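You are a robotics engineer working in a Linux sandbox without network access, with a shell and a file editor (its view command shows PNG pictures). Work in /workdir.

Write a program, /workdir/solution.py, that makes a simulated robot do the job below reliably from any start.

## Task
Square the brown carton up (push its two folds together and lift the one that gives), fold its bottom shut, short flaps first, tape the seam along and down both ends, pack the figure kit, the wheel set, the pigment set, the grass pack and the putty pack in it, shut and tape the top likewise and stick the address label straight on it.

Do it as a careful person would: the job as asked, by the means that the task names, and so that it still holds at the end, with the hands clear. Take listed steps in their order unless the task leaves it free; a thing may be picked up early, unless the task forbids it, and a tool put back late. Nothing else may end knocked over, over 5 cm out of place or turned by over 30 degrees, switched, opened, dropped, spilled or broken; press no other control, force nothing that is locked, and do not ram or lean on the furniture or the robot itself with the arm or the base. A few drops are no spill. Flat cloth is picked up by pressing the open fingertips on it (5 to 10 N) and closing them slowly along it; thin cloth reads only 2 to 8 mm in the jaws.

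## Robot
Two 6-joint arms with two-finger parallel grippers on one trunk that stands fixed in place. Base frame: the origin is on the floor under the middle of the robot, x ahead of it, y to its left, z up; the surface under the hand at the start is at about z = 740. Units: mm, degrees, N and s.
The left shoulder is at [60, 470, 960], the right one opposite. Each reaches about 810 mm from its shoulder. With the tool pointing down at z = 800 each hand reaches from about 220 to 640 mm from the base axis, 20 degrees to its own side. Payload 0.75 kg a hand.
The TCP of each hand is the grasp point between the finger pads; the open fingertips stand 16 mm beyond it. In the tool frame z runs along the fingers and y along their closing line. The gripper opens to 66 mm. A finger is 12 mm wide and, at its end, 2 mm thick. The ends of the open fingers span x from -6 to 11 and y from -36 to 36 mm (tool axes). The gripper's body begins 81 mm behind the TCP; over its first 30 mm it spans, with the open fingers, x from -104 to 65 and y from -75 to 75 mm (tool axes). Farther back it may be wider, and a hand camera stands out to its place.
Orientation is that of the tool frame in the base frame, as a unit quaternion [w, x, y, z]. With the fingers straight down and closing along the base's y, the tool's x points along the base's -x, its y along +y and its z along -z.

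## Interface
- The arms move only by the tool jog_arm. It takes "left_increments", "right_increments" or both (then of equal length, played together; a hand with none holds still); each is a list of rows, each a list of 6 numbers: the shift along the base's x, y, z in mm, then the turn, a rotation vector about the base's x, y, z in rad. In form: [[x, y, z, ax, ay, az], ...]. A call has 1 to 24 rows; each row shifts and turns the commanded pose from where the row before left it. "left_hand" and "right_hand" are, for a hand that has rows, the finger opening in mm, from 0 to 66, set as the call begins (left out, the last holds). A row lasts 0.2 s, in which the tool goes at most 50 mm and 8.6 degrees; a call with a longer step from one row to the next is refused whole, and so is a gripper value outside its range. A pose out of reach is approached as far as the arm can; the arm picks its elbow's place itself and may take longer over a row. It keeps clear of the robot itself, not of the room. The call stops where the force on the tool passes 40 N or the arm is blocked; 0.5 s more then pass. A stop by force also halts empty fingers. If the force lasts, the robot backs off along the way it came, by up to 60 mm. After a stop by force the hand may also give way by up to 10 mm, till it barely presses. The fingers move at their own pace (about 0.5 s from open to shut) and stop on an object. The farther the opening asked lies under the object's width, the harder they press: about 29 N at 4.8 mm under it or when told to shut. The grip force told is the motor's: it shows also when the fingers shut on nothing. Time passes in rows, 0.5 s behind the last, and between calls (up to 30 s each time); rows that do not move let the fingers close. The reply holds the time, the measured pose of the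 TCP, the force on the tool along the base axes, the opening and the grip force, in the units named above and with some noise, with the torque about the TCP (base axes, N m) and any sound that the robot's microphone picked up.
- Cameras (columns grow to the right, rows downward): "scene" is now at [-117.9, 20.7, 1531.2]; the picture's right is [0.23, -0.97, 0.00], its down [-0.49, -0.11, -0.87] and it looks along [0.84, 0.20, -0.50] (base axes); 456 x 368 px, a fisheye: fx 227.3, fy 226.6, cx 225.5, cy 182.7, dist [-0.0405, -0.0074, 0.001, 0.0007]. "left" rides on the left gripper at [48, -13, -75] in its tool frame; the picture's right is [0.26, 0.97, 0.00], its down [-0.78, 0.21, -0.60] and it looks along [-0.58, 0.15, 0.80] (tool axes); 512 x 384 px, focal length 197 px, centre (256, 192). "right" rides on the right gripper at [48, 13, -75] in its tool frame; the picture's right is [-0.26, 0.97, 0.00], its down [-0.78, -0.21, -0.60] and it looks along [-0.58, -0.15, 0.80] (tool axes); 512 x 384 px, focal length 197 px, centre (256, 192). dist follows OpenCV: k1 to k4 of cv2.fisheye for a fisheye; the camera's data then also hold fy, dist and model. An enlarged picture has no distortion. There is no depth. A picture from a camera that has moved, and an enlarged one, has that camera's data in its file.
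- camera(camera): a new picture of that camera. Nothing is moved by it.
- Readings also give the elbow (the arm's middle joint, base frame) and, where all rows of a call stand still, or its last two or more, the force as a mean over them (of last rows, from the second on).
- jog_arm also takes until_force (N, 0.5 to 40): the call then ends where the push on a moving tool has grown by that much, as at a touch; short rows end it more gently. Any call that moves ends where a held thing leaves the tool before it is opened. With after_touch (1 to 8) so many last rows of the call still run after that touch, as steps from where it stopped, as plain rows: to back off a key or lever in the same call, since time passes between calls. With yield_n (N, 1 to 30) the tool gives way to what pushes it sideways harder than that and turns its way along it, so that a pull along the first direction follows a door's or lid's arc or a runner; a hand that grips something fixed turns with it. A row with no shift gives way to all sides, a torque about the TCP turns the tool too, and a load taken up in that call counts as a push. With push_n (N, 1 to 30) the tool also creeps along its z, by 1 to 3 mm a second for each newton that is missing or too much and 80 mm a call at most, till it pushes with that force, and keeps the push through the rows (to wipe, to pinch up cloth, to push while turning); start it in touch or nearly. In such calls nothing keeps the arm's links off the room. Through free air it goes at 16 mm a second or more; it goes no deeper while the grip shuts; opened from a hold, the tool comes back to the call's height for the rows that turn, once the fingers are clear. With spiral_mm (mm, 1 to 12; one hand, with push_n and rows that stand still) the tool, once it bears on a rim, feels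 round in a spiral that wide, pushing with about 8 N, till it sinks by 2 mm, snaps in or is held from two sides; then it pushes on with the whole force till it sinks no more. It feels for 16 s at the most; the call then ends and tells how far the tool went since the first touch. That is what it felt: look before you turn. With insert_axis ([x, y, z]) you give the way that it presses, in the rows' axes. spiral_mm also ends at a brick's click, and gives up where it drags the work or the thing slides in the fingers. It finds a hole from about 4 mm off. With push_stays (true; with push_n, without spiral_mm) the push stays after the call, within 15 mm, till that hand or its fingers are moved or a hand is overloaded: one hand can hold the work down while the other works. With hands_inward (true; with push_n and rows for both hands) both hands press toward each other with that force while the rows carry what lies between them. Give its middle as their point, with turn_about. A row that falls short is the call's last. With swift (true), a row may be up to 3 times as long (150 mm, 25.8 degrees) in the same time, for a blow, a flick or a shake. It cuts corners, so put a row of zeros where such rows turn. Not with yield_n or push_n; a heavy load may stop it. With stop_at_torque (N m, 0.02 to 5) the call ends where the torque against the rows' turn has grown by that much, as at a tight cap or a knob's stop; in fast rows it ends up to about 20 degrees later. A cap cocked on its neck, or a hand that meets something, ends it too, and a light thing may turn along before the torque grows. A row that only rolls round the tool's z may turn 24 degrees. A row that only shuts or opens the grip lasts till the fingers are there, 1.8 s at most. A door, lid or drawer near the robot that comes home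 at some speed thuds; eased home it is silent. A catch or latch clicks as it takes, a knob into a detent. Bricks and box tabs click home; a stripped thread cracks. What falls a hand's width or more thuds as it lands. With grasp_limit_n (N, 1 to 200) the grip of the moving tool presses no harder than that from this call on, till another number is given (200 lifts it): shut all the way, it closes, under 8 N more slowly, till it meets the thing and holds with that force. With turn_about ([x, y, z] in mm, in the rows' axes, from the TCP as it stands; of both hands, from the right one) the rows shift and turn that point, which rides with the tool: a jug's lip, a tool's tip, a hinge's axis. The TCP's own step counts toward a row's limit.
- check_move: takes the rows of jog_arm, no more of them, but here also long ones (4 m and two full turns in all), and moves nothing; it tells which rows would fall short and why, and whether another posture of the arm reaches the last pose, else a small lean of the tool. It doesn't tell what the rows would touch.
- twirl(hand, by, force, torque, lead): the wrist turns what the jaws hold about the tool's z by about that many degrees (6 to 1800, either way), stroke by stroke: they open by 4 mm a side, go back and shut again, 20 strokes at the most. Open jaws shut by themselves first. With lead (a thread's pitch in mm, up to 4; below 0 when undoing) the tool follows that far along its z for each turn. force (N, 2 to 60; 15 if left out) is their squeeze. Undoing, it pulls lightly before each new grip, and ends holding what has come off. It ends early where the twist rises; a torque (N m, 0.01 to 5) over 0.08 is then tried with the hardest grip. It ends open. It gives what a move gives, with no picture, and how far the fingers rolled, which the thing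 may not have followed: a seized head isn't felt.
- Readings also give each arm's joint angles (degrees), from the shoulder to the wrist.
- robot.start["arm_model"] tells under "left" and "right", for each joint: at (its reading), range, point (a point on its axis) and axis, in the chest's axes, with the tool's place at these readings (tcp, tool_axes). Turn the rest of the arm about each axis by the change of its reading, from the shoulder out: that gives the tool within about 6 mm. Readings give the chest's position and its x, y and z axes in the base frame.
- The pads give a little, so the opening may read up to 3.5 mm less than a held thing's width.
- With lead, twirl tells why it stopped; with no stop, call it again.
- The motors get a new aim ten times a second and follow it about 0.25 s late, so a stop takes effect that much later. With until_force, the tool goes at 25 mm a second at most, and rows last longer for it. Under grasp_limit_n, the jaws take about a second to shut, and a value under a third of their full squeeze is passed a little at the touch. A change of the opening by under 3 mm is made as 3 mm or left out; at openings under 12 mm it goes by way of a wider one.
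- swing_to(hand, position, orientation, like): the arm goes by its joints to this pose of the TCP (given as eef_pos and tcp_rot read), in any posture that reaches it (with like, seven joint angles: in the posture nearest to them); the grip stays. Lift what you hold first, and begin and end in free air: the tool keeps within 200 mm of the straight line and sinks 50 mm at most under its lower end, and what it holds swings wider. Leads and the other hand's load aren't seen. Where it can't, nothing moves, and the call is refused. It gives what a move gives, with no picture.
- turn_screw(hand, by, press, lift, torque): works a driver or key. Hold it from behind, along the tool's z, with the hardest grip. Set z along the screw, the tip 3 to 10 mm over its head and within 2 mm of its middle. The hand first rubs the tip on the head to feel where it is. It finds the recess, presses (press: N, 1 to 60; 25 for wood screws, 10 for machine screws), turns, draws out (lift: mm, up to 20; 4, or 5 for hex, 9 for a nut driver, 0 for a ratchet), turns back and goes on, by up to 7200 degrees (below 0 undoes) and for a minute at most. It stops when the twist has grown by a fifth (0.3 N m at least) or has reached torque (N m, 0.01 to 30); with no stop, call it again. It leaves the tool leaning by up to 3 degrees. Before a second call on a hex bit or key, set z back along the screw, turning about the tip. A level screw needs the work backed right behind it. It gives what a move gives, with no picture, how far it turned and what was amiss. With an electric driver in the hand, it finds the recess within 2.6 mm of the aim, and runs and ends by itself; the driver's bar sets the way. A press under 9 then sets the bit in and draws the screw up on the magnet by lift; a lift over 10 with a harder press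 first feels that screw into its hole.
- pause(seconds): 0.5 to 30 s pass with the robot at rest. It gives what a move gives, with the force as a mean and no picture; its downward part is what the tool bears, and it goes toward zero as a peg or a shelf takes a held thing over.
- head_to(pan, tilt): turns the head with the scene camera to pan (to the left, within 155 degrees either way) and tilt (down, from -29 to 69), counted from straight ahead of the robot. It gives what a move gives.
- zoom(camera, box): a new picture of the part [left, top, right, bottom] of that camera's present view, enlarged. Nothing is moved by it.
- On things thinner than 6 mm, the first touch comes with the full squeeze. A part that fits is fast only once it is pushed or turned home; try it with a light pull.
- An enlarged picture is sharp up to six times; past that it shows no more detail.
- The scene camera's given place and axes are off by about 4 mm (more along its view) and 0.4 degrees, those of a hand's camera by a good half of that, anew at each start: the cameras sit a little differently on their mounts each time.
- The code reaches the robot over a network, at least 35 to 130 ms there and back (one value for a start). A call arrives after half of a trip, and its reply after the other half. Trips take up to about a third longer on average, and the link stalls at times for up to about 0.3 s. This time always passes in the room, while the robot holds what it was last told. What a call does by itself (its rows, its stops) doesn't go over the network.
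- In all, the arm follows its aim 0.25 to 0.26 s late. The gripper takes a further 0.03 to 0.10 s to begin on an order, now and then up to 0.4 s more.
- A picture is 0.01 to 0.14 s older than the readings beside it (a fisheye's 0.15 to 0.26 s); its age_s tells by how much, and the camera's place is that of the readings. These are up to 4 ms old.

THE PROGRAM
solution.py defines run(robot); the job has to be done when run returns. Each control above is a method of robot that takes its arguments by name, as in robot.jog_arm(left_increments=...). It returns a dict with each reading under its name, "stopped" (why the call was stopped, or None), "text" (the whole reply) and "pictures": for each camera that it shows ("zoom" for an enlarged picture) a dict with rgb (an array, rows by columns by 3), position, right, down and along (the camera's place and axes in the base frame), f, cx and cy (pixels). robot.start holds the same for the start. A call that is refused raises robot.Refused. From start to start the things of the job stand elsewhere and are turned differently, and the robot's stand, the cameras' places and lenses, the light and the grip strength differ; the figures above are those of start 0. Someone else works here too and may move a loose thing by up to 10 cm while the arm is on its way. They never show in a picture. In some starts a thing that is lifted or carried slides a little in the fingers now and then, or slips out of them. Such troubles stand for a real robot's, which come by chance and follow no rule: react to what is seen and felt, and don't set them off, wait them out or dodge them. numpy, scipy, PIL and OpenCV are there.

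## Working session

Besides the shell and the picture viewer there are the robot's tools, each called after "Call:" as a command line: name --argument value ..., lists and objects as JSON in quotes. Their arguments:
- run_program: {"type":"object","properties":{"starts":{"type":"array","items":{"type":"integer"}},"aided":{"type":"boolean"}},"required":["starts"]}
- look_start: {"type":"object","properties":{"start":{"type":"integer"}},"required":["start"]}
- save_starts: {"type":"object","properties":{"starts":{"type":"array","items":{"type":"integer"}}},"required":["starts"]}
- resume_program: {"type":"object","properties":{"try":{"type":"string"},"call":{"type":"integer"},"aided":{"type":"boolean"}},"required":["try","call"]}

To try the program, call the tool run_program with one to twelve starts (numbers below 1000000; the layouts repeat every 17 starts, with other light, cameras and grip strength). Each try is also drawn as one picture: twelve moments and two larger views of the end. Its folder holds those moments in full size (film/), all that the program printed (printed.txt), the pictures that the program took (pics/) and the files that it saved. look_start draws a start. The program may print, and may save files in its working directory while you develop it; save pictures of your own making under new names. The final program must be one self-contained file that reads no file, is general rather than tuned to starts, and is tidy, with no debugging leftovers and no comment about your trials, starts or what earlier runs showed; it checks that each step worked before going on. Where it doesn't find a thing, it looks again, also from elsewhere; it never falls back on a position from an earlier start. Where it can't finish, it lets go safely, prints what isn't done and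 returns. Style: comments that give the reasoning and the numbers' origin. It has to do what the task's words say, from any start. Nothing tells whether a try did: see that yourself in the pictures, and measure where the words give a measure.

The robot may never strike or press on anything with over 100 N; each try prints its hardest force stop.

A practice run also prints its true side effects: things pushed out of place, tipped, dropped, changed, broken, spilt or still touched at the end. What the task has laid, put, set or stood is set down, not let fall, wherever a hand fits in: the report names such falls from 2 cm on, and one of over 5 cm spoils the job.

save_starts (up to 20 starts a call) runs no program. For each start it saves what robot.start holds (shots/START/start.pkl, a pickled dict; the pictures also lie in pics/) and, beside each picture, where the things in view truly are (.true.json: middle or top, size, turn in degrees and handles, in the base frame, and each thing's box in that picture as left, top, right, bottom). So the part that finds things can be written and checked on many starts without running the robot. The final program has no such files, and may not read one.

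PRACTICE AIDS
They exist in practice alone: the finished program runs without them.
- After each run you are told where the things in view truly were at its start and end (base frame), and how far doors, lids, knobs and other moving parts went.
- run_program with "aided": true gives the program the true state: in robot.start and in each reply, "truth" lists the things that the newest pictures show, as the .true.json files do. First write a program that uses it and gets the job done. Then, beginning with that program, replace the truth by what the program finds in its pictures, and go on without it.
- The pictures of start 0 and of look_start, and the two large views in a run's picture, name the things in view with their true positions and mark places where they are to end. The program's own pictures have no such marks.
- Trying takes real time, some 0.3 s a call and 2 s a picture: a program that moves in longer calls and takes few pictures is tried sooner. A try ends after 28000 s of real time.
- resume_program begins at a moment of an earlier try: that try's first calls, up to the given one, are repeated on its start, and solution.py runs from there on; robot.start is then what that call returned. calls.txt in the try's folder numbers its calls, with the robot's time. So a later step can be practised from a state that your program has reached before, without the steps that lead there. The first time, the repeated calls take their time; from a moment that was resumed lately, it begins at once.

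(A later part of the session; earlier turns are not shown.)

```bash
cd /workdir && ls && wc -l src/* && cat G && cat e1.py && cat mk.py && cat stubs.py
```

```text
G
L
M
S
boxset.py
cal.py
cal2.py
cal3.py
cal4.py
calx.py
col.py
dev.py
e0.py
e1.py
e2.py
e3.py
ed.py
env.py
gunfit.py
lib0.py
lib1.py
mk.py
mos.py
pics
pk.py
pv.py
runs
shots
solution.py
src
src_old1
src_old2
start0
stubs.py
t.py
v
vw.py
  137 src/10_geom.py
  247 src/20_arm.py
  234 src/30_eye.py
  140 src/35_shapes.py
   91 src/48_see_packs.py
  108 src/50_packs.py
   59 src/58_see_carton.py
  311 src/60_carton.py
   45 src/65_packing.py
   55 src/68_see_gun.py
  163 src/70_tape.py
  103 src/80_label.py
   57 src/90_run.py
 1750 total
#!/bin/bash
# G run [pattern]: logs of a run (all starts), flap angles near zero left out
for d in /workdir/runs/$1_start*; do echo "== ${d##*/}"; grep -E "${2:-.}" $d/log.txt | sed -E 's/ [bflr][Bt]=-?0\.[0-9]//g; s/np\.float64//g; s/  +/ /g; s/\[ /[/g' | tail -${N:-60} | cut -c1-${W:-220}; done
def run(robot):
    DEV.verbose=False
    drive(robot,plan())
#!/usr/bin/env python3
"""mk.py exp.py [run ckname]: build solution.py from src + dev harness + experiment, with an embedded checkpoint"""
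import sys,base64,glob,pickle,zlib
src='\n\n'.join(open(f).read() for f in sorted(glob.glob('src/*.py')))+'\n'+open('dev.py').read()+open('stubs.py').read()
st='STATE=None\n'
if len(sys.argv)>2:
    f=glob.glob(f'runs/{sys.argv[2]}*/ck_{sys.argv[3]}.pkl')[0]
    b=open(f,'rb').read(); print(f,'call',pickle.loads(b)['n'])
    st=f'import base64,zlib\nSTATE=pickle.loads(zlib.decompress(base64.b64decode({base64.b64encode(zlib.compress(b))!r})))\n'
open('solution.py','w').write(src+st+open(sys.argv[1]).read())
compile(open('solution.py').read(),'solution.py','exec')
import os,tempfile,traceback
if os.environ.get('DRY'):
    g={'__name__':'dry'}; exec(compile(open('solution.py').read(),'solution.py','exec'),g)
    os.chdir(tempfile.mkdtemp())
    try:
        f=g['Fake'](g['_unplain'](g['STATE']['b']) if g['STATE'] else None); g['run'](f); print('dry ok',f.worst,round(f.t))
    except Exception as e: print('DRY FAIL',repr(e)[:300],[f.lineno-(src+st).count('\n') for f in traceback.extract_tb(e.__traceback__) if f.name=='run'])
# ======== debugging hooks ========
def _t(name):
    t=DEV.T.get(name); return t if t and t.get('n',DEV.n)>=DEV.n-3 else None
def DBG(*a): P('  ',*a)
def truebox(T):
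    t=T['brown carton']; yaw=wrap(t['yaw']+90,180); c=vec(*t['centre'])
    w=[T[n] for n in T if n.startswith('brown carton ') and n.split()[2] in('left','right','back','inside') and T[n].get('n')==t.get('n')]
    d=rz(t['yaw']+90)@vec(76.7,0,0); ref=np.array((w[0].get('centre') or w[0]['top']))
    return min((c+d,c-d),key=lambda p:np.linalg.norm((p-ref)[:2])),yaw
def flaps():
    n=DEV.T['brown carton'].get('n')
    return ' '.join(''.join(w[0] if w!='bottom' else 'B' for w in k.split()[2:] if w!='flap')+f"={t['now']:.1f}" for k,t in sorted(DEV.T.items()) if 'now' in t and t.get('n')==n and abs(t['now'])>.9 and k[13:] not in('back wall','right wall'))
def DBGF(name,score,pose,state):
    e=''
    try:
        if name=='carton' and _t('brown carton'):
            t=_t('brown carton'); p,yaw=truebox(DEV.T) if pose.p[2]>800 else (vec(*t['centre']),t['yaw']+90)
            e=f"err {(pose.p-p)[:2]} {wrap(yaw_of(pose)-yaw,180):.1f} {flaps()}"
        elif name=='tape gun' and _t('red tape gun'):
            t=_t('red tape gun'); e=f"err {pose.p-t['centre']} {wrap(yaw_of(pose)-t['yaw'],180):.1f} tilt {t['tilt']}"
        elif 'label' in name and _t('address label'):
            t=_t('address label'); e=f"err {pose.p-t['centre']} {wrap(yaw_of(pose)-t['yaw']-90,180):.1f}"
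    except Exception as x: e=repr(x)
    P('   see',name,'%.2f'%score,state,pose.p.round(),round(yaw_of(pose),1),e)
def DBGK(best):
    o=[]
    for n,(s,p) in best.items():
        t=_t(n); o.append(f"{n[:3]} {s:.2f}"+('' if p is None else ('' if p.size==PACKS[n] else f' {p.size}')+(f" {(p.p-t['centre'])[:2].round()}{wrap(yaw_of(p)-t['yaw'],180):.0f}"+(f" tilt{t['tilt']}" if t['tilt'] else '') if t else f' {p.p[:2].round()}')))
    P('   packs','; '.join(o))
def DBGH(body,best,numbers):
    e=''; t=_t('red tape gun')
    if t:
        a=body.arm['right']; c=A(*t['centre']); d=unit(c-A(*t['handles'][0])); z=unit(np.cross(d,a.pose.R[:,1]))
        e=a.pose@in_hand(*numbers)@ROLLER-Pose(c,np.column_stack([d,np.cross(z,d),z])@rz(-10.6))@vec(143,-45.5,0)
    P('   held %.2f'%best,numbers,e)
def DBGA(tag,frame,body,look=False):
    P('  ',tag,*[x for h,a in body.arm.items() if a.goal.p[2]<1100 for x in(h[0].upper(),frame.inv()@(a.pose@a.contact),'e',a.held_back()[:3],'F',a.force.round())])
    if look and DEV.T: allq(body)
def DBGP(body,hand,name,want):
    if DEV.T and DEV.deep:
        look(body,want.p,76); t=DEV.T[name]
        P('  set',name,want.inv()@t['centre']+PACKS[name][2]/2*Z,round(wrap(t['yaw']-yaw_of(want),180)),t['tilt'],body.arm[hand].width,body.arm[hand].held_back()[:3])
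def DBGT(body,step,trouble):
    import traceback
    P('TROUBLE',step.__name__,trouble,[f'{f.name}:{f.lineno}' for f in traceback.extract_tb(trouble.__traceback__)][1:]); ck(body,f'trouble{DEV.n}')
DEV.deep=False
def drive(robot,steps):
    """runs the steps, with a checkpoint behind each"""
    b=begin(robot)
    if STATE is None or 'eye' not in STATE: eye=Eye(b)
    else: eye=_unplain(STATE['eye']); eye.body=b
    DEV.eye=eye; DEV.scene=eye.lens
    for s in steps:
        name=getattr(s,'__name__','x')
        try: s(b,eye)
        except Trouble as e:
            DBGT(b,s,e); P('GAVE UP'); return
        ck(b,name)
    P('ALL DONE')
def plan(first=0,last=99):
    def mk(i,s):
        f=lambda b,eye: see_through(b,eye,*s[1:]); f.__name__=f's{i:02d}_{s[2].__name__}'; return f
    return [mk(i,s) for i,s in enumerate(PLAN) if first<=i<=last]
def rest(b,eye): b.rest()
```

```bash
cd /workdir && cat src/10_geom.py src/20_arm.py
```

```text
import itertools
from contextlib import suppress
from functools import cached_property

import cv2
import numpy as np
from scipy import ndimage
from scipy.optimize import least_squares
from scipy.spatial.transform import Rotation

X, Y, Z = np.eye(3)
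HANDS = ("left", "right")
TABLE = 740.0


class Trouble(Exception):
    """A step can't be finished; the message tells which."""


# ---------------------------------------------------------------- geometry

def vec(*v):
    return np.array(v, float)


def unit(v):
    return np.asarray(v, float) / np.linalg.norm(v)


def sind(a):
    return np.sin(np.radians(a))


def cosd(a):
    return np.cos(np.radians(a))


def wrap(a, period=360.0):
    return (a + period / 2) % period - period / 2


def heading(v):
    return np.degrees(np.arctan2(v[1], v[0]))


def rx(a):
    c, s = cosd(a), sind(a)
    return np.array([[1, 0, 0], [0, c, -s], [0, s, c]])


def ry(a):
    c, s = cosd(a), sind(a)
    return np.array([[c, 0, s], [0, 1, 0], [-s, 0, c]])


def rz(a):
    c, s = cosd(a), sind(a)
    return np.array([[c, -s, 0], [s, c, 0], [0, 0, 1]])


def turn(rotvec):
    """The rotation matrix of a rotation vector in degrees."""
    return cv2.Rodrigues(np.radians(np.asarray(rotvec, float)))[0]


def turn_of(R):
    return np.degrees(Rotation.from_matrix(R).as_rotvec())


def axes(z, x=None, y=None):
    """The frame with this z whose x (or y) lies nearest to the one given."""
    z = unit(z)
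    x = np.cross(y, z) if x is None else np.asarray(x, float)
    x = unit(x - z * (x @ z))
    return np.column_stack([x, np.cross(z, x), z])


class Pose:
    """A rigid frame: origin p and axes R. `a @ b` chains frames or maps points.

    As a way point of a tool it also tells with what force (N) the fingertips push there.
    """

    def __init__(self, p=(0, 0, 0), R=np.eye(3), force=(0, 0, 0)):
        self.p, self.R, self.force = np.array(p, float), np.array(R, float), np.array(force, float)

    def __matmul__(self, other):
        if isinstance(other, Pose):
            return Pose(self.p + self.R @ other.p, self.R @ other.R)
        return np.asarray(other, float) @ self.R.T + self.p

    def __add__(self, shift):
        return Pose(self.p + shift, self.R, self.force)

    def __sub__(self, shift):
        return self + -shift

    def pushing(self, force):
        return Pose(self.p, self.R, force)

    def inv(self):
        return Pose(-self.R.T @ self.p, self.R.T)

    def toward(self, other, t):
        return self.nudged(t * self.step_to(other)).pushing(self.force + t * (other.force - self.force))

    def nudged(self, step):
        """Shifted by step[:3] (mm) and turned by step[3:] (degrees), both in the outer axes."""
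        return Pose(self.p + step[:3], turn(step[3:]) @ self.R)

    def step_to(self, other):
        return np.r_[other.p - self.p, turn_of(other.R @ self.R.T)]


def flat_pose(x, y, z, yaw=0.0):
    return Pose((x, y, z), rz(yaw))


def yaw_of(pose):
    return heading(pose.R[:, 0])


def agree(a, b, mm, degrees):
    step = a.step_to(b)
    return np.linalg.norm(step[:3]) <= mm and np.linalg.norm(step[3:]) <= degrees


def lattice(*ranges, n=3):
    """Points that fill a box, n to a side."""
    return np.stack(np.meshgrid(*[np.linspace(a, b, n) for a, b in ranges], indexing="ij"), -1).reshape(-1, len(ranges))


def gap(points, frame, low, high):
    """How near the points come to the box between the corners `low` and `high` of this frame; below zero inside."""
    points = frame.inv() @ points
    beyond = np.maximum(low - points, points - high)
    return (np.linalg.norm(np.maximum(beyond, 0), axis=1) + np.minimum(beyond.max(1), 0)).min()
# ---------------------------------------------------------------- the arms

# Link lengths, the upper arm's bend and the joint ranges follow from robot.start["arm_model"].
UPPER_ARM, FOREARM, WRIST, BEND = 305.9, 300.0, 200.0, 11.3
Q_MIN, Q_MAX = vec(-175, -104, 2, -175, -105, -175), vec(175, 70, 178, 175, 126, 175)
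MIRROR = {"left": -1, "right": 1}
TOOL_AT_ZERO = np.column_stack([-Z, Y, X])
# By so many degrees a soft joint trails its command (friction) and sags per 300 mm of lever.
FRICTION = vec(0.20, 0.52, 0.45, 0.23, 0.25, 0.18)
SAG = vec(0, 0.58, 0.45, 1.05, 0.3, 0)
STIFFNESS = vec(1200, 6700, 5700, 1600, 3500, 300)      # N mm a degree
DOWN = axes(-Z, y=Y)
TIP = vec(3.2, 0, 15.3)                                 # midway between the fingers' ends, in the tool's frame
HAND_MIDDLE = vec(0, 0, -66)
REST = {hand: Pose((290, -380 * m, 1150), DOWN) for hand, m in MIRROR.items()}      # all the table is then in view
PLATE = Pose(), (-999, -999, 0), (176 + 16, 999, 833 + 16)      # the trunk's; the robot keeps its hands 25 mm off it
# The hand's plate and its two cameras in the tool's frame, as the pictures show them.
HAND_BODY = np.vstack([lattice((-18, 18), (-72, 72), (-95, -68), n=5), lattice((40, 60), (-23, 23), (-87, -67)),
                       lattice((-105, -55), (-22, 22), (-130, -85))])


def finger(width, side, length):
    """The corners of a finger's last `length` mm in the tool's frame; the slopes are those in the pictures."""
    return np.array([(x, side * (width / 2 + y), 15.3 - d) for d in (0, length)
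                     for x in (-1.8 - 0.344 * d, 8.2 + 0.194 * d) for y in (0.087 * d, 1.5 + 0.404 * d)])


def place(point, R, part=TIP, force=(0, 0, 0)):
    """The tool's pose that brings `part`, a point in its own frame, to this point."""
    return Pose(np.asarray(point, float) - R @ part, R, force)


def shoulder(hand):
    return vec(60, -470 * MIRROR[hand], 960)


def links(hand, q):
    """Elbow, wrist, the tool's pose and the six joints' axes at the joint angles q."""
    m = MIRROR[hand]
    base = rz(m * q[0])
    elbow = shoulder(hand) + UPPER_ARM * base @ vec(sind(q[1] + BEND), 0, cosd(q[1] + BEND))
    fore = base @ ry(q[1] + q[2] - 90) @ rx(m * q[3])
    wrist = elbow + FOREARM * fore[:, 0]
    R = fore @ ry(q[4]) @ rx(m * q[5]) @ TOOL_AT_ZERO
    spin = np.array([m * Z, base[:, 1], base[:, 1], m * fore[:, 0], fore[:, 1], m * R[:, 2]])
    return elbow, wrist, Pose(wrist + WRIST * R[:, 2], R), spin


def forward(hand, q):
    return links(hand, q)[2]


def torques(hand, q, force, part):
    """The joints' torques (N mm) that make `part`, a point in the tool's frame, push with this force."""
    elbow, wrist, tool, spin = links(hand, q)
    pivots = np.array([shoulder(hand)] * 2 + [elbow] + [wrist] * 3)
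    return np.cross(spin, tool @ part - pivots) @ force


def inverse(hand, pose, near=None):
    """Joint angles for a tool pose: of the wrist's two postures the one nearer to `near`."""
    m = MIRROR[hand]
    d = pose.p - WRIST * pose.R[:, 2] - shoulder(hand)
    reach = np.linalg.norm(d)
    if not 100 < reach < UPPER_ARM + FOREARM - 2:
        return None
    rise = np.degrees(np.arcsin(d[2] / reach))
    lift, drop = (np.degrees(np.arccos((a * a + reach * reach - b * b) / (2 * a * reach)))
                  for a, b in ((UPPER_ARM, FOREARM), (FOREARM, UPPER_ARM)))
    lean, pitch = 90 - rise - lift - BEND, drop - rise
    M = (rz(heading(d)) @ ry(pitch)).T @ pose.R @ TOOL_AT_ZERO.T
    bend = np.degrees(np.arccos(np.clip(M[0, 0], -1, 1)))
    roll, spin = heading([-M[2, 0], M[1, 0]]), heading([M[0, 2], M[0, 1]])
    both = [vec(m * heading(d), lean, pitch + 90 - lean, m * wrap(roll + k), s * bend, m * wrap(spin + k))
            for k, s in ((0, 1), (180, -1))]
    return both[0] if near is None else min(both, key=lambda q: np.abs(q - near).sum())


def slack(q):
    """Degrees to the nearest joint limit; below zero the pose is out of reach."""
    return -90.0 if q is None else min((q - Q_MIN).min(), (Q_MAX - q).min())


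def at_ease(hand, pose):
    """Whether the arm gets there with its elbow bent and its wrist off the straight, where it would whirl."""
    q = inverse(hand, pose)
    return slack(q) > 5 and q[2] > 36 and q[4] > 15


def eased(hand, pose):
    """The pose, slanted about its fingertips as far as is needed to keep the elbow bent."""
    tip = pose @ TIP
    axis = unit(np.cross(pose.R[:, 2], tip - shoulder(hand)))
    slanted = (place(tip, turn(a * axis) @ pose.R, force=pose.force) for a in range(0, 60, 2))
    return next((p for p in slanted if np.linalg.norm(p @ (-WRIST * Z) - shoulder(hand)) < 592), pose)


class Arm:
    """Turns wanted tool poses into commands that lead the soft joints by their lag."""

    def __init__(self, hand, reading):
        self.hand = hand
        self.offset = np.zeros(6)   # true joint angles less the ones read
        self.trim = np.zeros(6)     # what is left of the lag, learnt in free air
        self.put_down = None        # how to get rid of what is in the fingers, should a step fail
        self.unload()
        self.read(reading)
        self.restart()

    def unload(self):
        self.contact = TIP          # the point that pushes, in the tool's frame
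        self.load = 0 * Z, TIP      # the force that holds up what is carried, and where its middle is

    def restart(self):
        """At the start and after a stop the robot's command is the one that holds the tool where it is."""
        self.drag = np.zeros(6)     # the way each joint last moved, -1 to 1
        self.q_goal = self.q
        self.sent = self.command(self.pose)
        self.drag[:] = 0

    def read(self, reading):
        self.q = np.array(reading[self.hand + "_joint angles"], float)[[0, 1, 3, 4, 5, 6]] + self.offset
        self.pose = forward(self.hand, self.q)
        self.force = np.array(reading[self.hand + "_wrist_force"], float)
        self.width = reading[self.hand + "_opening"]

    def recalibrate(self, change):
        self.offset, self.q, self.q_goal = self.offset + change, self.q + change, self.q_goal + change
        self.pose, self.goal = forward(self.hand, self.q), forward(self.hand, self.q_goal)

    def command(self, goal):
        q = inverse(self.hand, goal, self.q_goal)
        if slack(q) < 1.5:
            raise Trouble(f"the {self.hand} hand can't reach {np.round(goal.p)}")
        self.drag = np.clip(self.drag + (q - self.q_goal) / 0.15, -1, 1)
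        self.goal, self.q_goal = goal, q
        led = q - self.offset + FRICTION * self.drag + SAG * torques(self.hand, q, Z, HAND_MIDDLE) / 300
        led += (torques(self.hand, q, goal.force, self.contact) + torques(self.hand, q, *self.load)) / STIFFNESS
        return forward(self.hand, led).nudged(self.trim)

    def held_back(self):
        """The step by which the tool is off its goal: in free air about nothing."""
        return self.goal.step_to(self.pose)

    def arc_to(self, goal, steps=10):
        """Way points that turn the joints evenly, which keeps the wrist off its limits, and that never dip."""
        q = inverse(self.hand, goal)
        if slack(q) < 1.5:
            raise Trouble(f"the {self.hand} hand can't reach {np.round(goal.p)}")
        way = []
        for t in np.linspace(0, 1, steps + 1)[1:]:
            pose = forward(self.hand, self.q_goal + t * (q - self.q_goal))
            way.append(pose + max(0, self.goal.toward(goal, t).p[2] - pose.p[2]) * Z)
        return way


class Body:
    """The robot's two arms, moved singly or together along way points."""

    def __init__(self, robot):
        self.robot, self.still = robot, True
        self.arm = {hand: Arm(hand, robot.start) for hand in HANDS}

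    def call(self, tool, **args):
        try:
            reply = getattr(self.robot, tool)(**args)
        except self.robot.Refused as refusal:
            for arm in self.arm.values():
                arm.restart()
            raise Trouble(f"the robot refused to {tool}: {refusal}")
        self.still = tool not in ("jog_arm", "head_to")
        if "left_eef_pos" in reply:
            for arm in self.arm.values():
                arm.read(reply)
        return reply

    def move(self, left=None, right=None, speed=30, spin=6, free=False, grip=None, **options):
        """Follows the way points at `speed` mm and `spin` degrees a row.

        With `free` nothing is touched at the end, so what lag is left there corrects later moves.
        """
        ways = {h: w if isinstance(w, list) else [w] for h, w in zip(HANDS, (left, right)) if w is not None}
        poses = {h: [] for h in ways}
        for i in range(max(map(len, ways.values()))):
            legs = {h: (poses[h][-1] if i else self.arm[h].goal, w[min(i, len(w) - 1)]) for h, w in ways.items()}
            steps = [a.step_to(b) for a, b in legs.values()]
            n = max(max(np.linalg.norm(s[:3]) / speed, np.linalg.norm(s[3:]) / spin, 0.5) for s in steps)
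            n = int(np.ceil(max(n, *(np.linalg.norm(b.force - a.force) / 3 for a, b in legs.values())) - 1e-6))
            for h, (a, b) in legs.items():
                poses[h] += [a.toward(b, k / n) for k in range(1, n + 1)]
        for first in range(0, len(poses[h]), 24):
            args = {h + "_hand": o for h, o in (grip or {}).items()}
            for h in ways:
                arm, rows = self.arm[h], []
                for goal in poses[h][first:first + 24]:
                    step = arm.sent.step_to(arm.command(goal))
                    step[:3] *= min(1, 49.5 / (np.linalg.norm(step[:3]) + 1e-9))
                    step[3:] *= min(1, 8.5 / (np.linalg.norm(step[3:]) + 1e-9))
                    arm.sent = arm.sent.nudged(step)
                    rows.append([*step[:3], *np.radians(step[3:])])
                args[h + "_increments"] = rows
            reply = self.call("jog_arm", **args, **options)
            if reply["stopped"] or "out of reach" in reply["text"]:
                for h in ways:
                    self.arm[h].restart()
                raise Trouble(f"an arm was stopped ({reply['stopped'] or 'out of reach'})")
        if free:
            for h in ways:
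                self.arm[h].trim -= 0.5 * self.arm[h].held_back()

    def follow(self, stages, **options):
        """Moves through stages, each of which gives every moving hand its way point."""
        self.move(**{hand: [stage[hand] for stage in stages] for hand in stages[0]}, **options)

    def lag(self):
        """How many millimetres the hand that is held back most is off its goal."""
        return max(np.linalg.norm(arm.held_back()[:3]) for arm in self.arm.values())

    def feel_table(self, hand, tool):
        """Presses lightly on the table, which `tool` would just touch if the readings were right. Gives what they are high."""
        self.move(**{hand: [tool + 6 * Z, (tool - 3 * Z).pushing(-5 * Z)]}, speed=3)
        return self.arm[hand].pose.p[2] - tool.p[2]

    def wait(self, seconds):
        self.call("pause", seconds=seconds)

    def swing(self, left=None, right=None, **options):
        """A long move through free air."""
        ways = [goal and self.arm[h].arc_to(eased(h, goal)) for h, goal in zip(HANDS, (left, right))]
        self.move(*ways, speed=40, spin=7, free=True, **options)

    def rest(self, hands=HANDS):
        self.swing(**{hand: REST[hand] for hand in hands})

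    def leave(self, hands=HANDS, rise=120):
        """Straight up from the work, then to rest."""
        self.follow([{hand: eased(hand, self.arm[hand].goal.pushing(0 * Z) + t * rise * Z) for hand in hands}
                     for t in (0.25, 0.5, 0.75, 1)])
        self.rest(hands)

    def grip(self, hand, opening, rows=3, **options):
        self.call("jog_arm", **{hand + "_increments": [[0] * 6] * rows, hand + "_hand": opening}, **options)
        return self.arm[hand].width

    def release(self, hand, opening):
        self.arm[hand].put_down = None
        self.grip(hand, opening, grasp_limit_n=200)
```

```bash
cd /workdir && cat src/30_eye.py src/35_shapes.py
```

```text
# ---------------------------------------------------------------- the scene camera

HEAD = {"pan": 0, "tilt": 58}       # the fisheye then covers all the work, so the head never moves again
# Joint angles that put the open fingertips before the bare table in varied postures, 80 mm or more above it.
SHOW_FINGERS = [(43, 11, 98, 12, 70, 68), (28, 12, 114, 9, 52, 81), (-1, -30, 144, 24, 63, 57),
                (26, -29, 136, 0, 69, 85), (23, -18, 152, 14, 40, 89), (17, 30, 101, 49, 65, 72),
                (35, 6, 125, 79, 44, 54), (-12, -5, 146, 47, 53, -15)]
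# How far each arm's joint readings (degrees) and the camera's mount (mm, degrees) are commonly off.
USUAL_ERROR = vec(*[1, 0.25, 0.25, 1.5, 2, 2] * 2, 3, 3, 5, 0.4, 0.4, 0.4)


# Tints as View.colour gives them, measured on the things themselves, lit and in shade. Table and carton are "brown".
TINTS = [("brown", 0.03, -0.02), ("grey", -0.17, 0.32), ("green", -0.42, 0), ("green", -0.16, -0.22), ("blue", -0.42, 0.6),
         ("orange", 0.36, -0.43), ("orange", 0.48, -0.75), ("yellow", 0.02, -0.45), ("yellow", 0.08, -0.8), ("red", 0.7, 0.1)]


def camera_frame(picture):
    return Pose(picture["position"], np.column_stack([picture[k] for k in ("right", "down", "along")]))


class View:
    """A picture with its pinhole camera. Colours are taken relative to `table`, which takes out the colour cast."""

    def __init__(self, picture, camera, table=None, masked=True):
        self.rgb, self.f, self.centre = picture["rgb"], float(picture["f"]), vec(picture["cx"], picture["cy"])
        self.camera, self.table, self.masked = camera, table, masked
        self.ridges = {}

    def pixels(self, points):
        d = self.camera.inv() @ points
        return self.centre + self.f * d[..., :2] / d[..., 2:]

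    def at_height(self, pixels, z):
        d = (np.asarray(pixels, float) - self.centre) / self.f
        d = np.concatenate([d, np.ones_like(d[..., :1])], -1) @ self.camera.R.T
        return self.camera.p + d * (z - self.camera.p[2]) / d[..., 2:]

    def scale(self, point):
        """Pixels a millimetre at this point."""
        return self.f / (self.camera.inv() @ point)[2]

    @cached_property
    def table_scale(self):
        """The same where the picture's middle meets the table."""
        return self.scale(self.at_height(np.divide(self.rgb.shape[1::-1], 2), TABLE))

    def read(self, points, image):
        """The image's values where these points show; the border stands in for what lies outside."""
        u, v = np.rint(self.pixels(points)).astype(int).T
        return image[v.clip(0, self.rgb.shape[0] - 1), u.clip(0, self.rgb.shape[1] - 1)]

    @cached_property
    def colour(self):
        """The logarithms of red over green, of blue over green, and of green."""
        red, green, blue = cv2.split(np.log((cv2.GaussianBlur(self.rgb.astype(np.float32), (0, 0), 0.9) + 3)
                                            / np.float32(self.table + 3)))
        return np.dstack([red - green, blue - green, green])

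    @cached_property
    def nearest_tint(self):
        return np.argmin([((self.colour[..., :2] - np.float32(tint[1:])) ** 2).sum(2) for tint in TINTS], 0)

    def tinted(self, name):
        return np.array([tint[0] == name for tint in TINTS])[self.nearest_tint]

    @cached_property
    def white(self):
        return self.tinted("grey") & (self.colour[..., 2] > -0.15)

    @cached_property
    def blind(self):
        """The picture's border and, unless a dark thing is sought, the robot's own dark grey parts."""
        robot = np.uint8(self.tinted("grey") & (self.colour[..., 2] < -0.4) & self.masked)
        blind = cv2.dilate(cv2.morphologyEx(robot, cv2.MORPH_OPEN, np.ones((5, 5))), np.ones((7, 7))) > 0
        blind[[0, -1]] = blind[:, [0, -1]] = True
        return blind

    @cached_property
    def edges(self):
        """For each of twelve directions, how clearly a step or a thin line runs that way, from 0 to 1."""
        image = np.log(self.rgb.astype(np.float32) + 50)
        energy = np.array([sum((cv2.filter2D(image, -1, kernel) ** 2).sum(2) for kernel in edge_filters(angle))
                           for angle in range(0, 180, 15)])
        grain = np.median(energy[:, ::3, ::3][:, ~self.blind[::3, ::3]])
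        return energy / (energy + 20 * grain + 0.5 * energy.mean(0))

    def support(self, points, directions, slack, shifts=np.zeros((1, 3))):
        """How well the picture bears out these edge points, if they may be off by `slack` pixels: a mean for each shift.

        Only what stands out from its surroundings counts, so print and shading give nothing.
        """
        if slack not in self.ridges:
            blur = lambda width: np.array([cv2.GaussianBlur(layer, (0, 0), width) for layer in self.edges])
            self.ridges[slack] = np.concatenate((blur(slack) - blur(3 + 2 * slack)) * ~self.blind)
        height, width = self.blind.shape
        layer = np.rint(heading((self.pixels(points + directions) - self.pixels(points)).T) / 15) % 12
        x, y, z = np.float32(self.camera.inv() @ points).T[:, None] + np.float32(shifts @ self.camera.R).T[..., None]
        u, v = (np.clip(self.f * d / z + float(c), 0, n - 1) for d, c, n in zip((x, y), self.centre, (width, height)))
        return cv2.remap(self.ridges[slack], u, v + np.float32(layer * height), cv2.INTER_LINEAR).mean(1)


def edge_filters(angle):
    """A filter for steps and one for lines that run at this angle; they are long, to get faint ones out of the grain."""
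    v, u = np.mgrid[-10:11, -10:11]
    along, across = (u * cosd(angle) + v * sind(angle)) / 3.5, (v * cosd(angle) - u * sind(angle)) / 1.8
    window = np.exp(-(across ** 2 + along ** 2) / 2)
    pair = np.sin(1.5 * across) * window, np.cos(1.5 * across) * window
    return [np.float32(kernel - window * kernel.sum() / window.sum()) for kernel in pair]


def find_fingertip(view, tool, width, side, reach):
    """Matches a dark finger's outline within `reach` mm of its expected place; gives the tip's pixel and a score."""
    corners = view.pixels(tool @ finger(width, side, 24))
    end, scale = corners[:4].mean(0), view.scale(tool.p)
    grey = np.log(cv2.GaussianBlur(view.rgb.max(2).astype(np.float32), (0, 0), 0.7) + 8)
    dark = np.percentile(grey, 3)
    grey = np.clip(grey, dark + 0.45, dark + 1.1)       # all backgrounds look alike, and all parts of the hand
    r, (u, v) = int(30 * scale), np.round(end).astype(int)
    outline = (view.pixels(tool @ finger(width, side, 40)) - (u, v) + r + 0.5) * 8 - 0.5
    shape = cv2.fillConvexPoly(np.zeros((16 * r + 8,) * 2, np.uint8),
                               cv2.convexHull(np.round(outline).astype(np.int32)), 255)
    shape = cv2.resize(shape, (2 * r + 1,) * 2, interpolation=cv2.INTER_AREA) / np.float32(255)
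    near = np.hypot(*np.mgrid[-r:r + 1, -r:r + 1]) < 0.8 * np.linalg.norm(corners[4:].mean(0) - end)
    kernel = (cv2.GaussianBlur(shape, (0, 0), 1.5 * scale) - shape) * near
    kernel /= np.where(kernel > 0, kernel[kernel > 0].sum(), -kernel[kernel < 0].sum())
    score = cv2.filter2D(grey, -1, kernel)
    rows, columns = np.indices(score.shape)
    window = np.hypot(columns - u, rows - v)[1:-1, 1:-1] < reach * scale
    j, i = np.add(np.unravel_index(np.argmax(score[1:-1, 1:-1] * window), window.shape), 1)
    return end + (i - u + peak(*score[j, i - 1:i + 2]), j - v + peak(*score[j - 1:j + 2, i])), score[j, i]


def peak(before, at, after):
    """Where between three samples their parabola has its top."""
    return np.clip(0.5 * (before - after) / (before - 2 * at + after - 1e-9), -1, 1)


class Eye:
    def __init__(self, body):
        self.body, self.mount, self.table = body, Pose(), None
        self.feeder = self.gun_home = None      # where these were seen; both are needed again later
        body.call("head_to", **HEAD)
        self.lens = dict(body.call("camera", camera="scene")["pictures"]["scene"], rgb=None)

    def picture(self, point, span):
        """An enlarged picture, about `span` mm wide at the point in its middle."""
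        if not self.body.still:     # a picture is up to 0.26 s old, and the arms come to rest as late
            self.body.wait(0.5)
        lens = self.lens
        d = camera_frame(lens).inv() @ point
        angle = np.arctan2(np.hypot(*d[:2]), d[2])
        angle *= 1 + sum(k * angle ** (2 * n) for n, k in enumerate(lens["dist"], 1))
        middle = vec(lens["cx"], lens["cy"]) + vec(lens["f"], lens["fy"]) * angle * unit(d[:2])
        size = int(span * lens["f"] / np.linalg.norm(d))
        u, v = map(int, np.clip(middle - size / 2, 0, vec(456, 368) - size))
        return self.body.call("zoom", camera="scene", box=[u, v, u + size, v + size])["pictures"]["zoom"]

    def view(self, point, span, masked=True):
        picture = self.picture(point, span)
        return View(picture, camera_frame(picture) @ self.mount, self.table, masked)

    def hand_view(self, hand, masked=True):
        """From a hand's camera, whose place is told by the joint readings and so has their errors."""
        self.body.wait(0.5)
        picture, arm = self.body.call("camera", camera=hand)["pictures"][hand], self.body.arm[hand]
        camera = arm.pose @ forward(hand, arm.q - arm.offset).inv() @ camera_frame(picture)
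        return View(picture, camera, np.median(picture["rgb"][::4, ::4], (0, 1)), masked)

    def views(self, point, span, masked=True):
        """Looks at a place for as long as more is asked for: twice from the head, then from above with each free hand."""
        yield self.view(point, span, masked)
        yield self.view(point, 1.4 * span, masked)
        for hand in HANDS[::1 if point[1] > 0 else -1]:
            line = (point - shoulder(hand)) * (1, 1, 0)
            if self.body.arm[hand].put_down is None and np.linalg.norm(line) < 760:
                spot = shoulder(hand) + unit(line) * np.clip(np.linalg.norm(line) - 150, 280, 460) + 100 * Z
                self.body.swing(**{hand: Pose(spot, rz(heading(line)) @ ry(12) @ DOWN)}, grip={hand: 66})
                view = self.hand_view(hand, masked)
                self.body.rest([hand])
                yield view

    def calibrate(self):
        """Finds what the joint readings and the camera's mount are off by, from the fingertips in the pictures.

        Both errors stay the same through a start; with them known, hands and camera agree within a millimetre.
        They could still be off together, so one touch ties them to the table.
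        """
        body, shots, touches = self.body, [], []
        for q in SHOW_FINGERS:
            body.swing(*[forward(hand, q) for hand in HANDS], grip=dict.fromkeys(HANDS, 66))
            shots += [(hand, arm.q - arm.offset, arm.width, self.picture(arm.pose.p, 200)) for hand, arm in body.arm.items()]

        def model(errors, hand, q, picture):
            offsets = errors[:12].reshape(2, 6)[HANDS.index(hand)]
            return View(picture, camera_frame(picture) @ Pose().nudged(errors[12:])), forward(hand, q + offsets)

        def misses(errors):
            rest = [errors / USUAL_ERROR / 2, [3 * ((forward("left", q + errors[:6]) @ TIP)[2] - TABLE) for q in touches]]
            for (hand, q, width, picture), side, pixel in tips:
                view, tool = model(errors, hand, q, picture)
                rest.append((view.pixels(tool @ finger(width, side, 0))[:4].mean(0) - pixel) / view.scale(tool.p))
            return np.concatenate(rest)

        def refine(errors):
            errors = least_squares(misses, errors, loss="soft_l1").x
            self.mount = Pose().nudged(errors[12:])
            for arm, offsets in zip(body.arm.values(), errors[:12].reshape(2, 6)):
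                arm.recalibrate(offsets - arm.offset)
            return errors

        errors = np.zeros(18)
        for reach in (28, 8, 4):
            tips = []
            for shot, side in itertools.product(shots, (1, -1)):
                hand, q, width, picture = shot
                pixel, score = find_fingertip(*model(errors, hand, q, picture), width, side, reach)
                if score > 0.4:     # a whole tip before the table scores 0.45 to 0.6
                    tips.append((shot, side, pixel))
            errors = refine(errors)
        DBG('cal', len(tips), np.abs(misses(errors)[18:]).mean(), errors)
        if len(tips) < 18 or np.abs(misses(errors)[18:]).mean() > 1.0:
            raise Trouble("the fingertips can't be made out in the pictures")
        body.rest()
        bare = lattice((250, 520), (400, 600), (TABLE, TABLE), n=12)        # the job's things all lie to the right of this
        view = self.view(bare.mean(0), 500)
        self.table = np.median(view.read(bare, view.rgb), 0)
        tool = place(bare.mean(0), DOWN)
        body.swing(left=tool + 40 * Z, grip={"left": 0})
        felt = body.feel_table("left", tool)
        touches.append(body.arm["left"].q - body.arm["left"].offset)
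        body.leave(["left"])
        errors = refine(errors)
        DBG('cal', felt, np.abs(misses(errors)[18:]).mean(), errors)
        return True
# ---------------------------------------------------------------- matching shapes to pictures

class Prism:
    """A convex outline, anticlockwise in the frame's x and y, that reaches from `low` to `high` along its z."""

    def __init__(self, frame, outline, low, high):
        outline = np.asarray(outline, float)
        flanks = (np.roll(outline, -1, 0) - outline)[:, ::-1] * (1, -1)
        flanks /= np.linalg.norm(flanks, axis=1, keepdims=True)
        self.rims = [frame @ np.c_[outline, [z] * len(outline)] for z in (low, high)]
        self.normals = np.vstack([np.c_[flanks, [0] * len(outline)], -Z, Z]) @ frame.R.T
        self.offsets = np.r_[(flanks * outline).sum(1), -low, high] + self.normals @ frame.p

    def edges(self, eye):
        """Both ends of each edge that faces the eye. Of a round flank only the two outermost lines count."""
        facing = self.normals @ eye > self.offsets
        flanks, before = facing[:-2], np.roll(facing[:-2], 1)
        upright = flanks | before if len(flanks) < 12 else flanks != before
        return np.concatenate([np.stack(self.rims, 1)[upright]] + [
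            np.stack([rim, np.roll(rim, -1, 0)], 1)[flanks | end] for rim, end in zip(self.rims, facing[-2:])])

    def hides(self, points, eye):
        rate = (eye - points) @ self.normals.T
        crossing = (self.offsets - 0.3 - points @ self.normals.T) / (rate + 1e-9)
        return np.where(rate < 0, crossing, 0).max(1) < np.where(rate > 0, crossing, 1).min(1)


def block(frame, x, y, z):
    return Prism(frame, [(x[0], y[0]), (x[1], y[0]), (x[1], y[1]), (x[0], y[1])], *z)


def drum(centre, radius, z):
    return Prism(Pose((*centre, 0)), [(radius * cosd(a), radius * sind(a)) for a in range(0, 360, 15)], *z)


def sketch(view, pose, parts, spacing, among=None):
    """Points on the parts' edges that the camera can see past `among`, and the edges' directions."""
    eye = pose.inv() @ view.camera.p
    ends = np.concatenate([part.edges(eye) for part in parts])
    lengths = np.linalg.norm(ends[:, 1] - ends[:, 0], axis=1)
    directions = (ends[:, 1] - ends[:, 0]) / lengths[:, None]
    way = np.arange(spacing / 2, lengths.sum(), spacing)
    n = np.searchsorted(lengths.cumsum(), way)
    points = ends[n, 1] - directions[n] * (lengths.cumsum()[n] - way)[:, None]
    seen = ~np.any([part.hides(points, eye) for part in among or parts], 0)
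    return points[seen], directions[n][seen]


def slide_to_fit(view, parts, pose, reach, turn_by):
    """Shifts and turns a thing over the table, in ever finer steps, to where its edges are borne out best.

    Gives a score, up to 1, and the pose.
    """
    slack, step = next(level for level in ((4, 7), (2.5, 4), (1.5, 2), (0.7, 0.7)) if 3 * level[1] <= reach)
    size = max(np.ptp(np.concatenate([part.rims[0] for part in parts]), axis=0)) / 2
    fine = np.degrees(step / size)
    shifts = lattice((-reach, reach), (-reach, reach), n=2 * int(np.ceil(reach / step)) + 1) @ np.eye(3)[:2]
    tries = []
    for n, angle in enumerate(np.linspace(-turn_by, turn_by, 2 * int(np.ceil(turn_by / fine)) + 1)):
        turned = Pose(pose.p, rz(angle) @ pose.R)
        if n == 0 or step > 3 and n % 4 == 0:
            points, directions = sketch(view, turned, parts, size * (0.03 + step / 150))
        scores = view.support(turned @ points, directions @ turned.R.T, slack, shifts)
        tries += [(scores[i], turned + shifts[i]) for i in np.argsort(scores)[-8:]]
    if step < 1:
        return max(tries, key=first)
    best = []       # the coarsest steps can mislead, so four different places are followed up
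    for _, pose in sorted(tries, key=first, reverse=True):
        if len(best) < (4 if step > 5 else 1) and not any(agree(pose, other, 15, 4 * fine) for other in best):
            best.append(pose)
    return max((slide_to_fit(view, parts, pose, 1.75 * step, 1.5 * fine) for pose in best), key=first)


class Sighting(Pose):
    """Where a thing was seen, and in which of its possible states."""

    def __init__(self, pose, name, state, parts, masked):
        super().__init__(pose.p, pose.R)
        self.name, self.state, self.parts, self.masked = name, state, parts, masked


def find(eye, name, shapes, near, reach, turn_by, span=480, masked=True):
    """Looks for a thing within `reach` mm and `turn_by` degrees of `near`, a pose on the floor under it.

    For each state that it may be in, `shapes` gives its frame over that pose and its parts in that frame.
    """
    def best(view, near, reach, turn_by):
        score, pose, state = max(((*slide_to_fit(view, parts, near @ frame, reach, turn_by), state)
                                  for state, (frame, parts) in shapes.items()), key=first)
        return score, pose, state, pose @ shapes[state][0].inv()

    for view in eye.views(near.p + max(frame.p[2] for frame, _ in shapes.values()) * Z, span, masked):
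        score, pose, state, under = best(view, near, reach, turn_by)
        if len(shapes) > 1:
            score, pose, state, _ = best(view, under, 12, 4)
        DBGF(name, score, pose, state)
        if score > 0.09:        # a thing in plain view scores 0.12 to 0.3
            return Sighting(pose, name, state, shapes[state][1], masked)
    raise Trouble(f"the {name} isn't to be seen")


def confirm(eye, seen, span=480):
    """Others work here too, so a thing is looked at again when the hands have come up to it."""
    view = eye.view(seen.p, span, seen.masked)
    (here, pose), (elsewhere, _) = (slide_to_fit(view, seen.parts, seen, *bounds) for bounds in ((12, 6), (110, 30)))
    DBG('confirm', seen.name, '%.2f %.2f' % (here, elsewhere), seen.step_to(pose)[[0, 1, 5]])
    if elsewhere > 1.3 * here or not agree(pose, seen, 7, 4):
        raise Trouble(f"the {seen.name} has been moved")


def first(pair):
    return pair[0]


def climb(score, start, steps, rounds=4):
    """Changes one number at a time while the score grows, by steps that are halved each round. Gives score and numbers."""
    best = score(start), np.asarray(start, float)
    for scale in 0.5 ** np.arange(rounds):
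        for _ in range(12):
            before = best[0]
            for step in np.diag(steps) * scale:
                best = max([best] + [(score(tried), tried) for tried in (best[1] + step, best[1] - step)], key=first)
            if best[0] <= before:
                break
    return best


class Evidence:
    """A picture that is above zero where a thing seems to be, and below zero where it seems not to be."""

    def __init__(self, view, image):
        self.view, self.sums = view, np.cumsum(np.pad(image, 1), axis=1, dtype=float)

    def within(self, corners):
        """The sum inside the outline of these corners, by Green's theorem, and the outline's area."""
        hull = cv2.convexHull(np.float32(self.view.pixels(corners)))[:, 0]
        sides = np.roll(hull, -1, 0) - hull
        rim = hull + sides * np.linspace(0.02, 0.98, 25)[:, None, None]
        sums = ndimage.map_coordinates(self.sums, [rim[..., 1] + 1, rim[..., 0] + 0.5], order=1, mode="nearest")
        return sums.mean(0) @ sides[:, 1], cv2.contourArea(hull)
```

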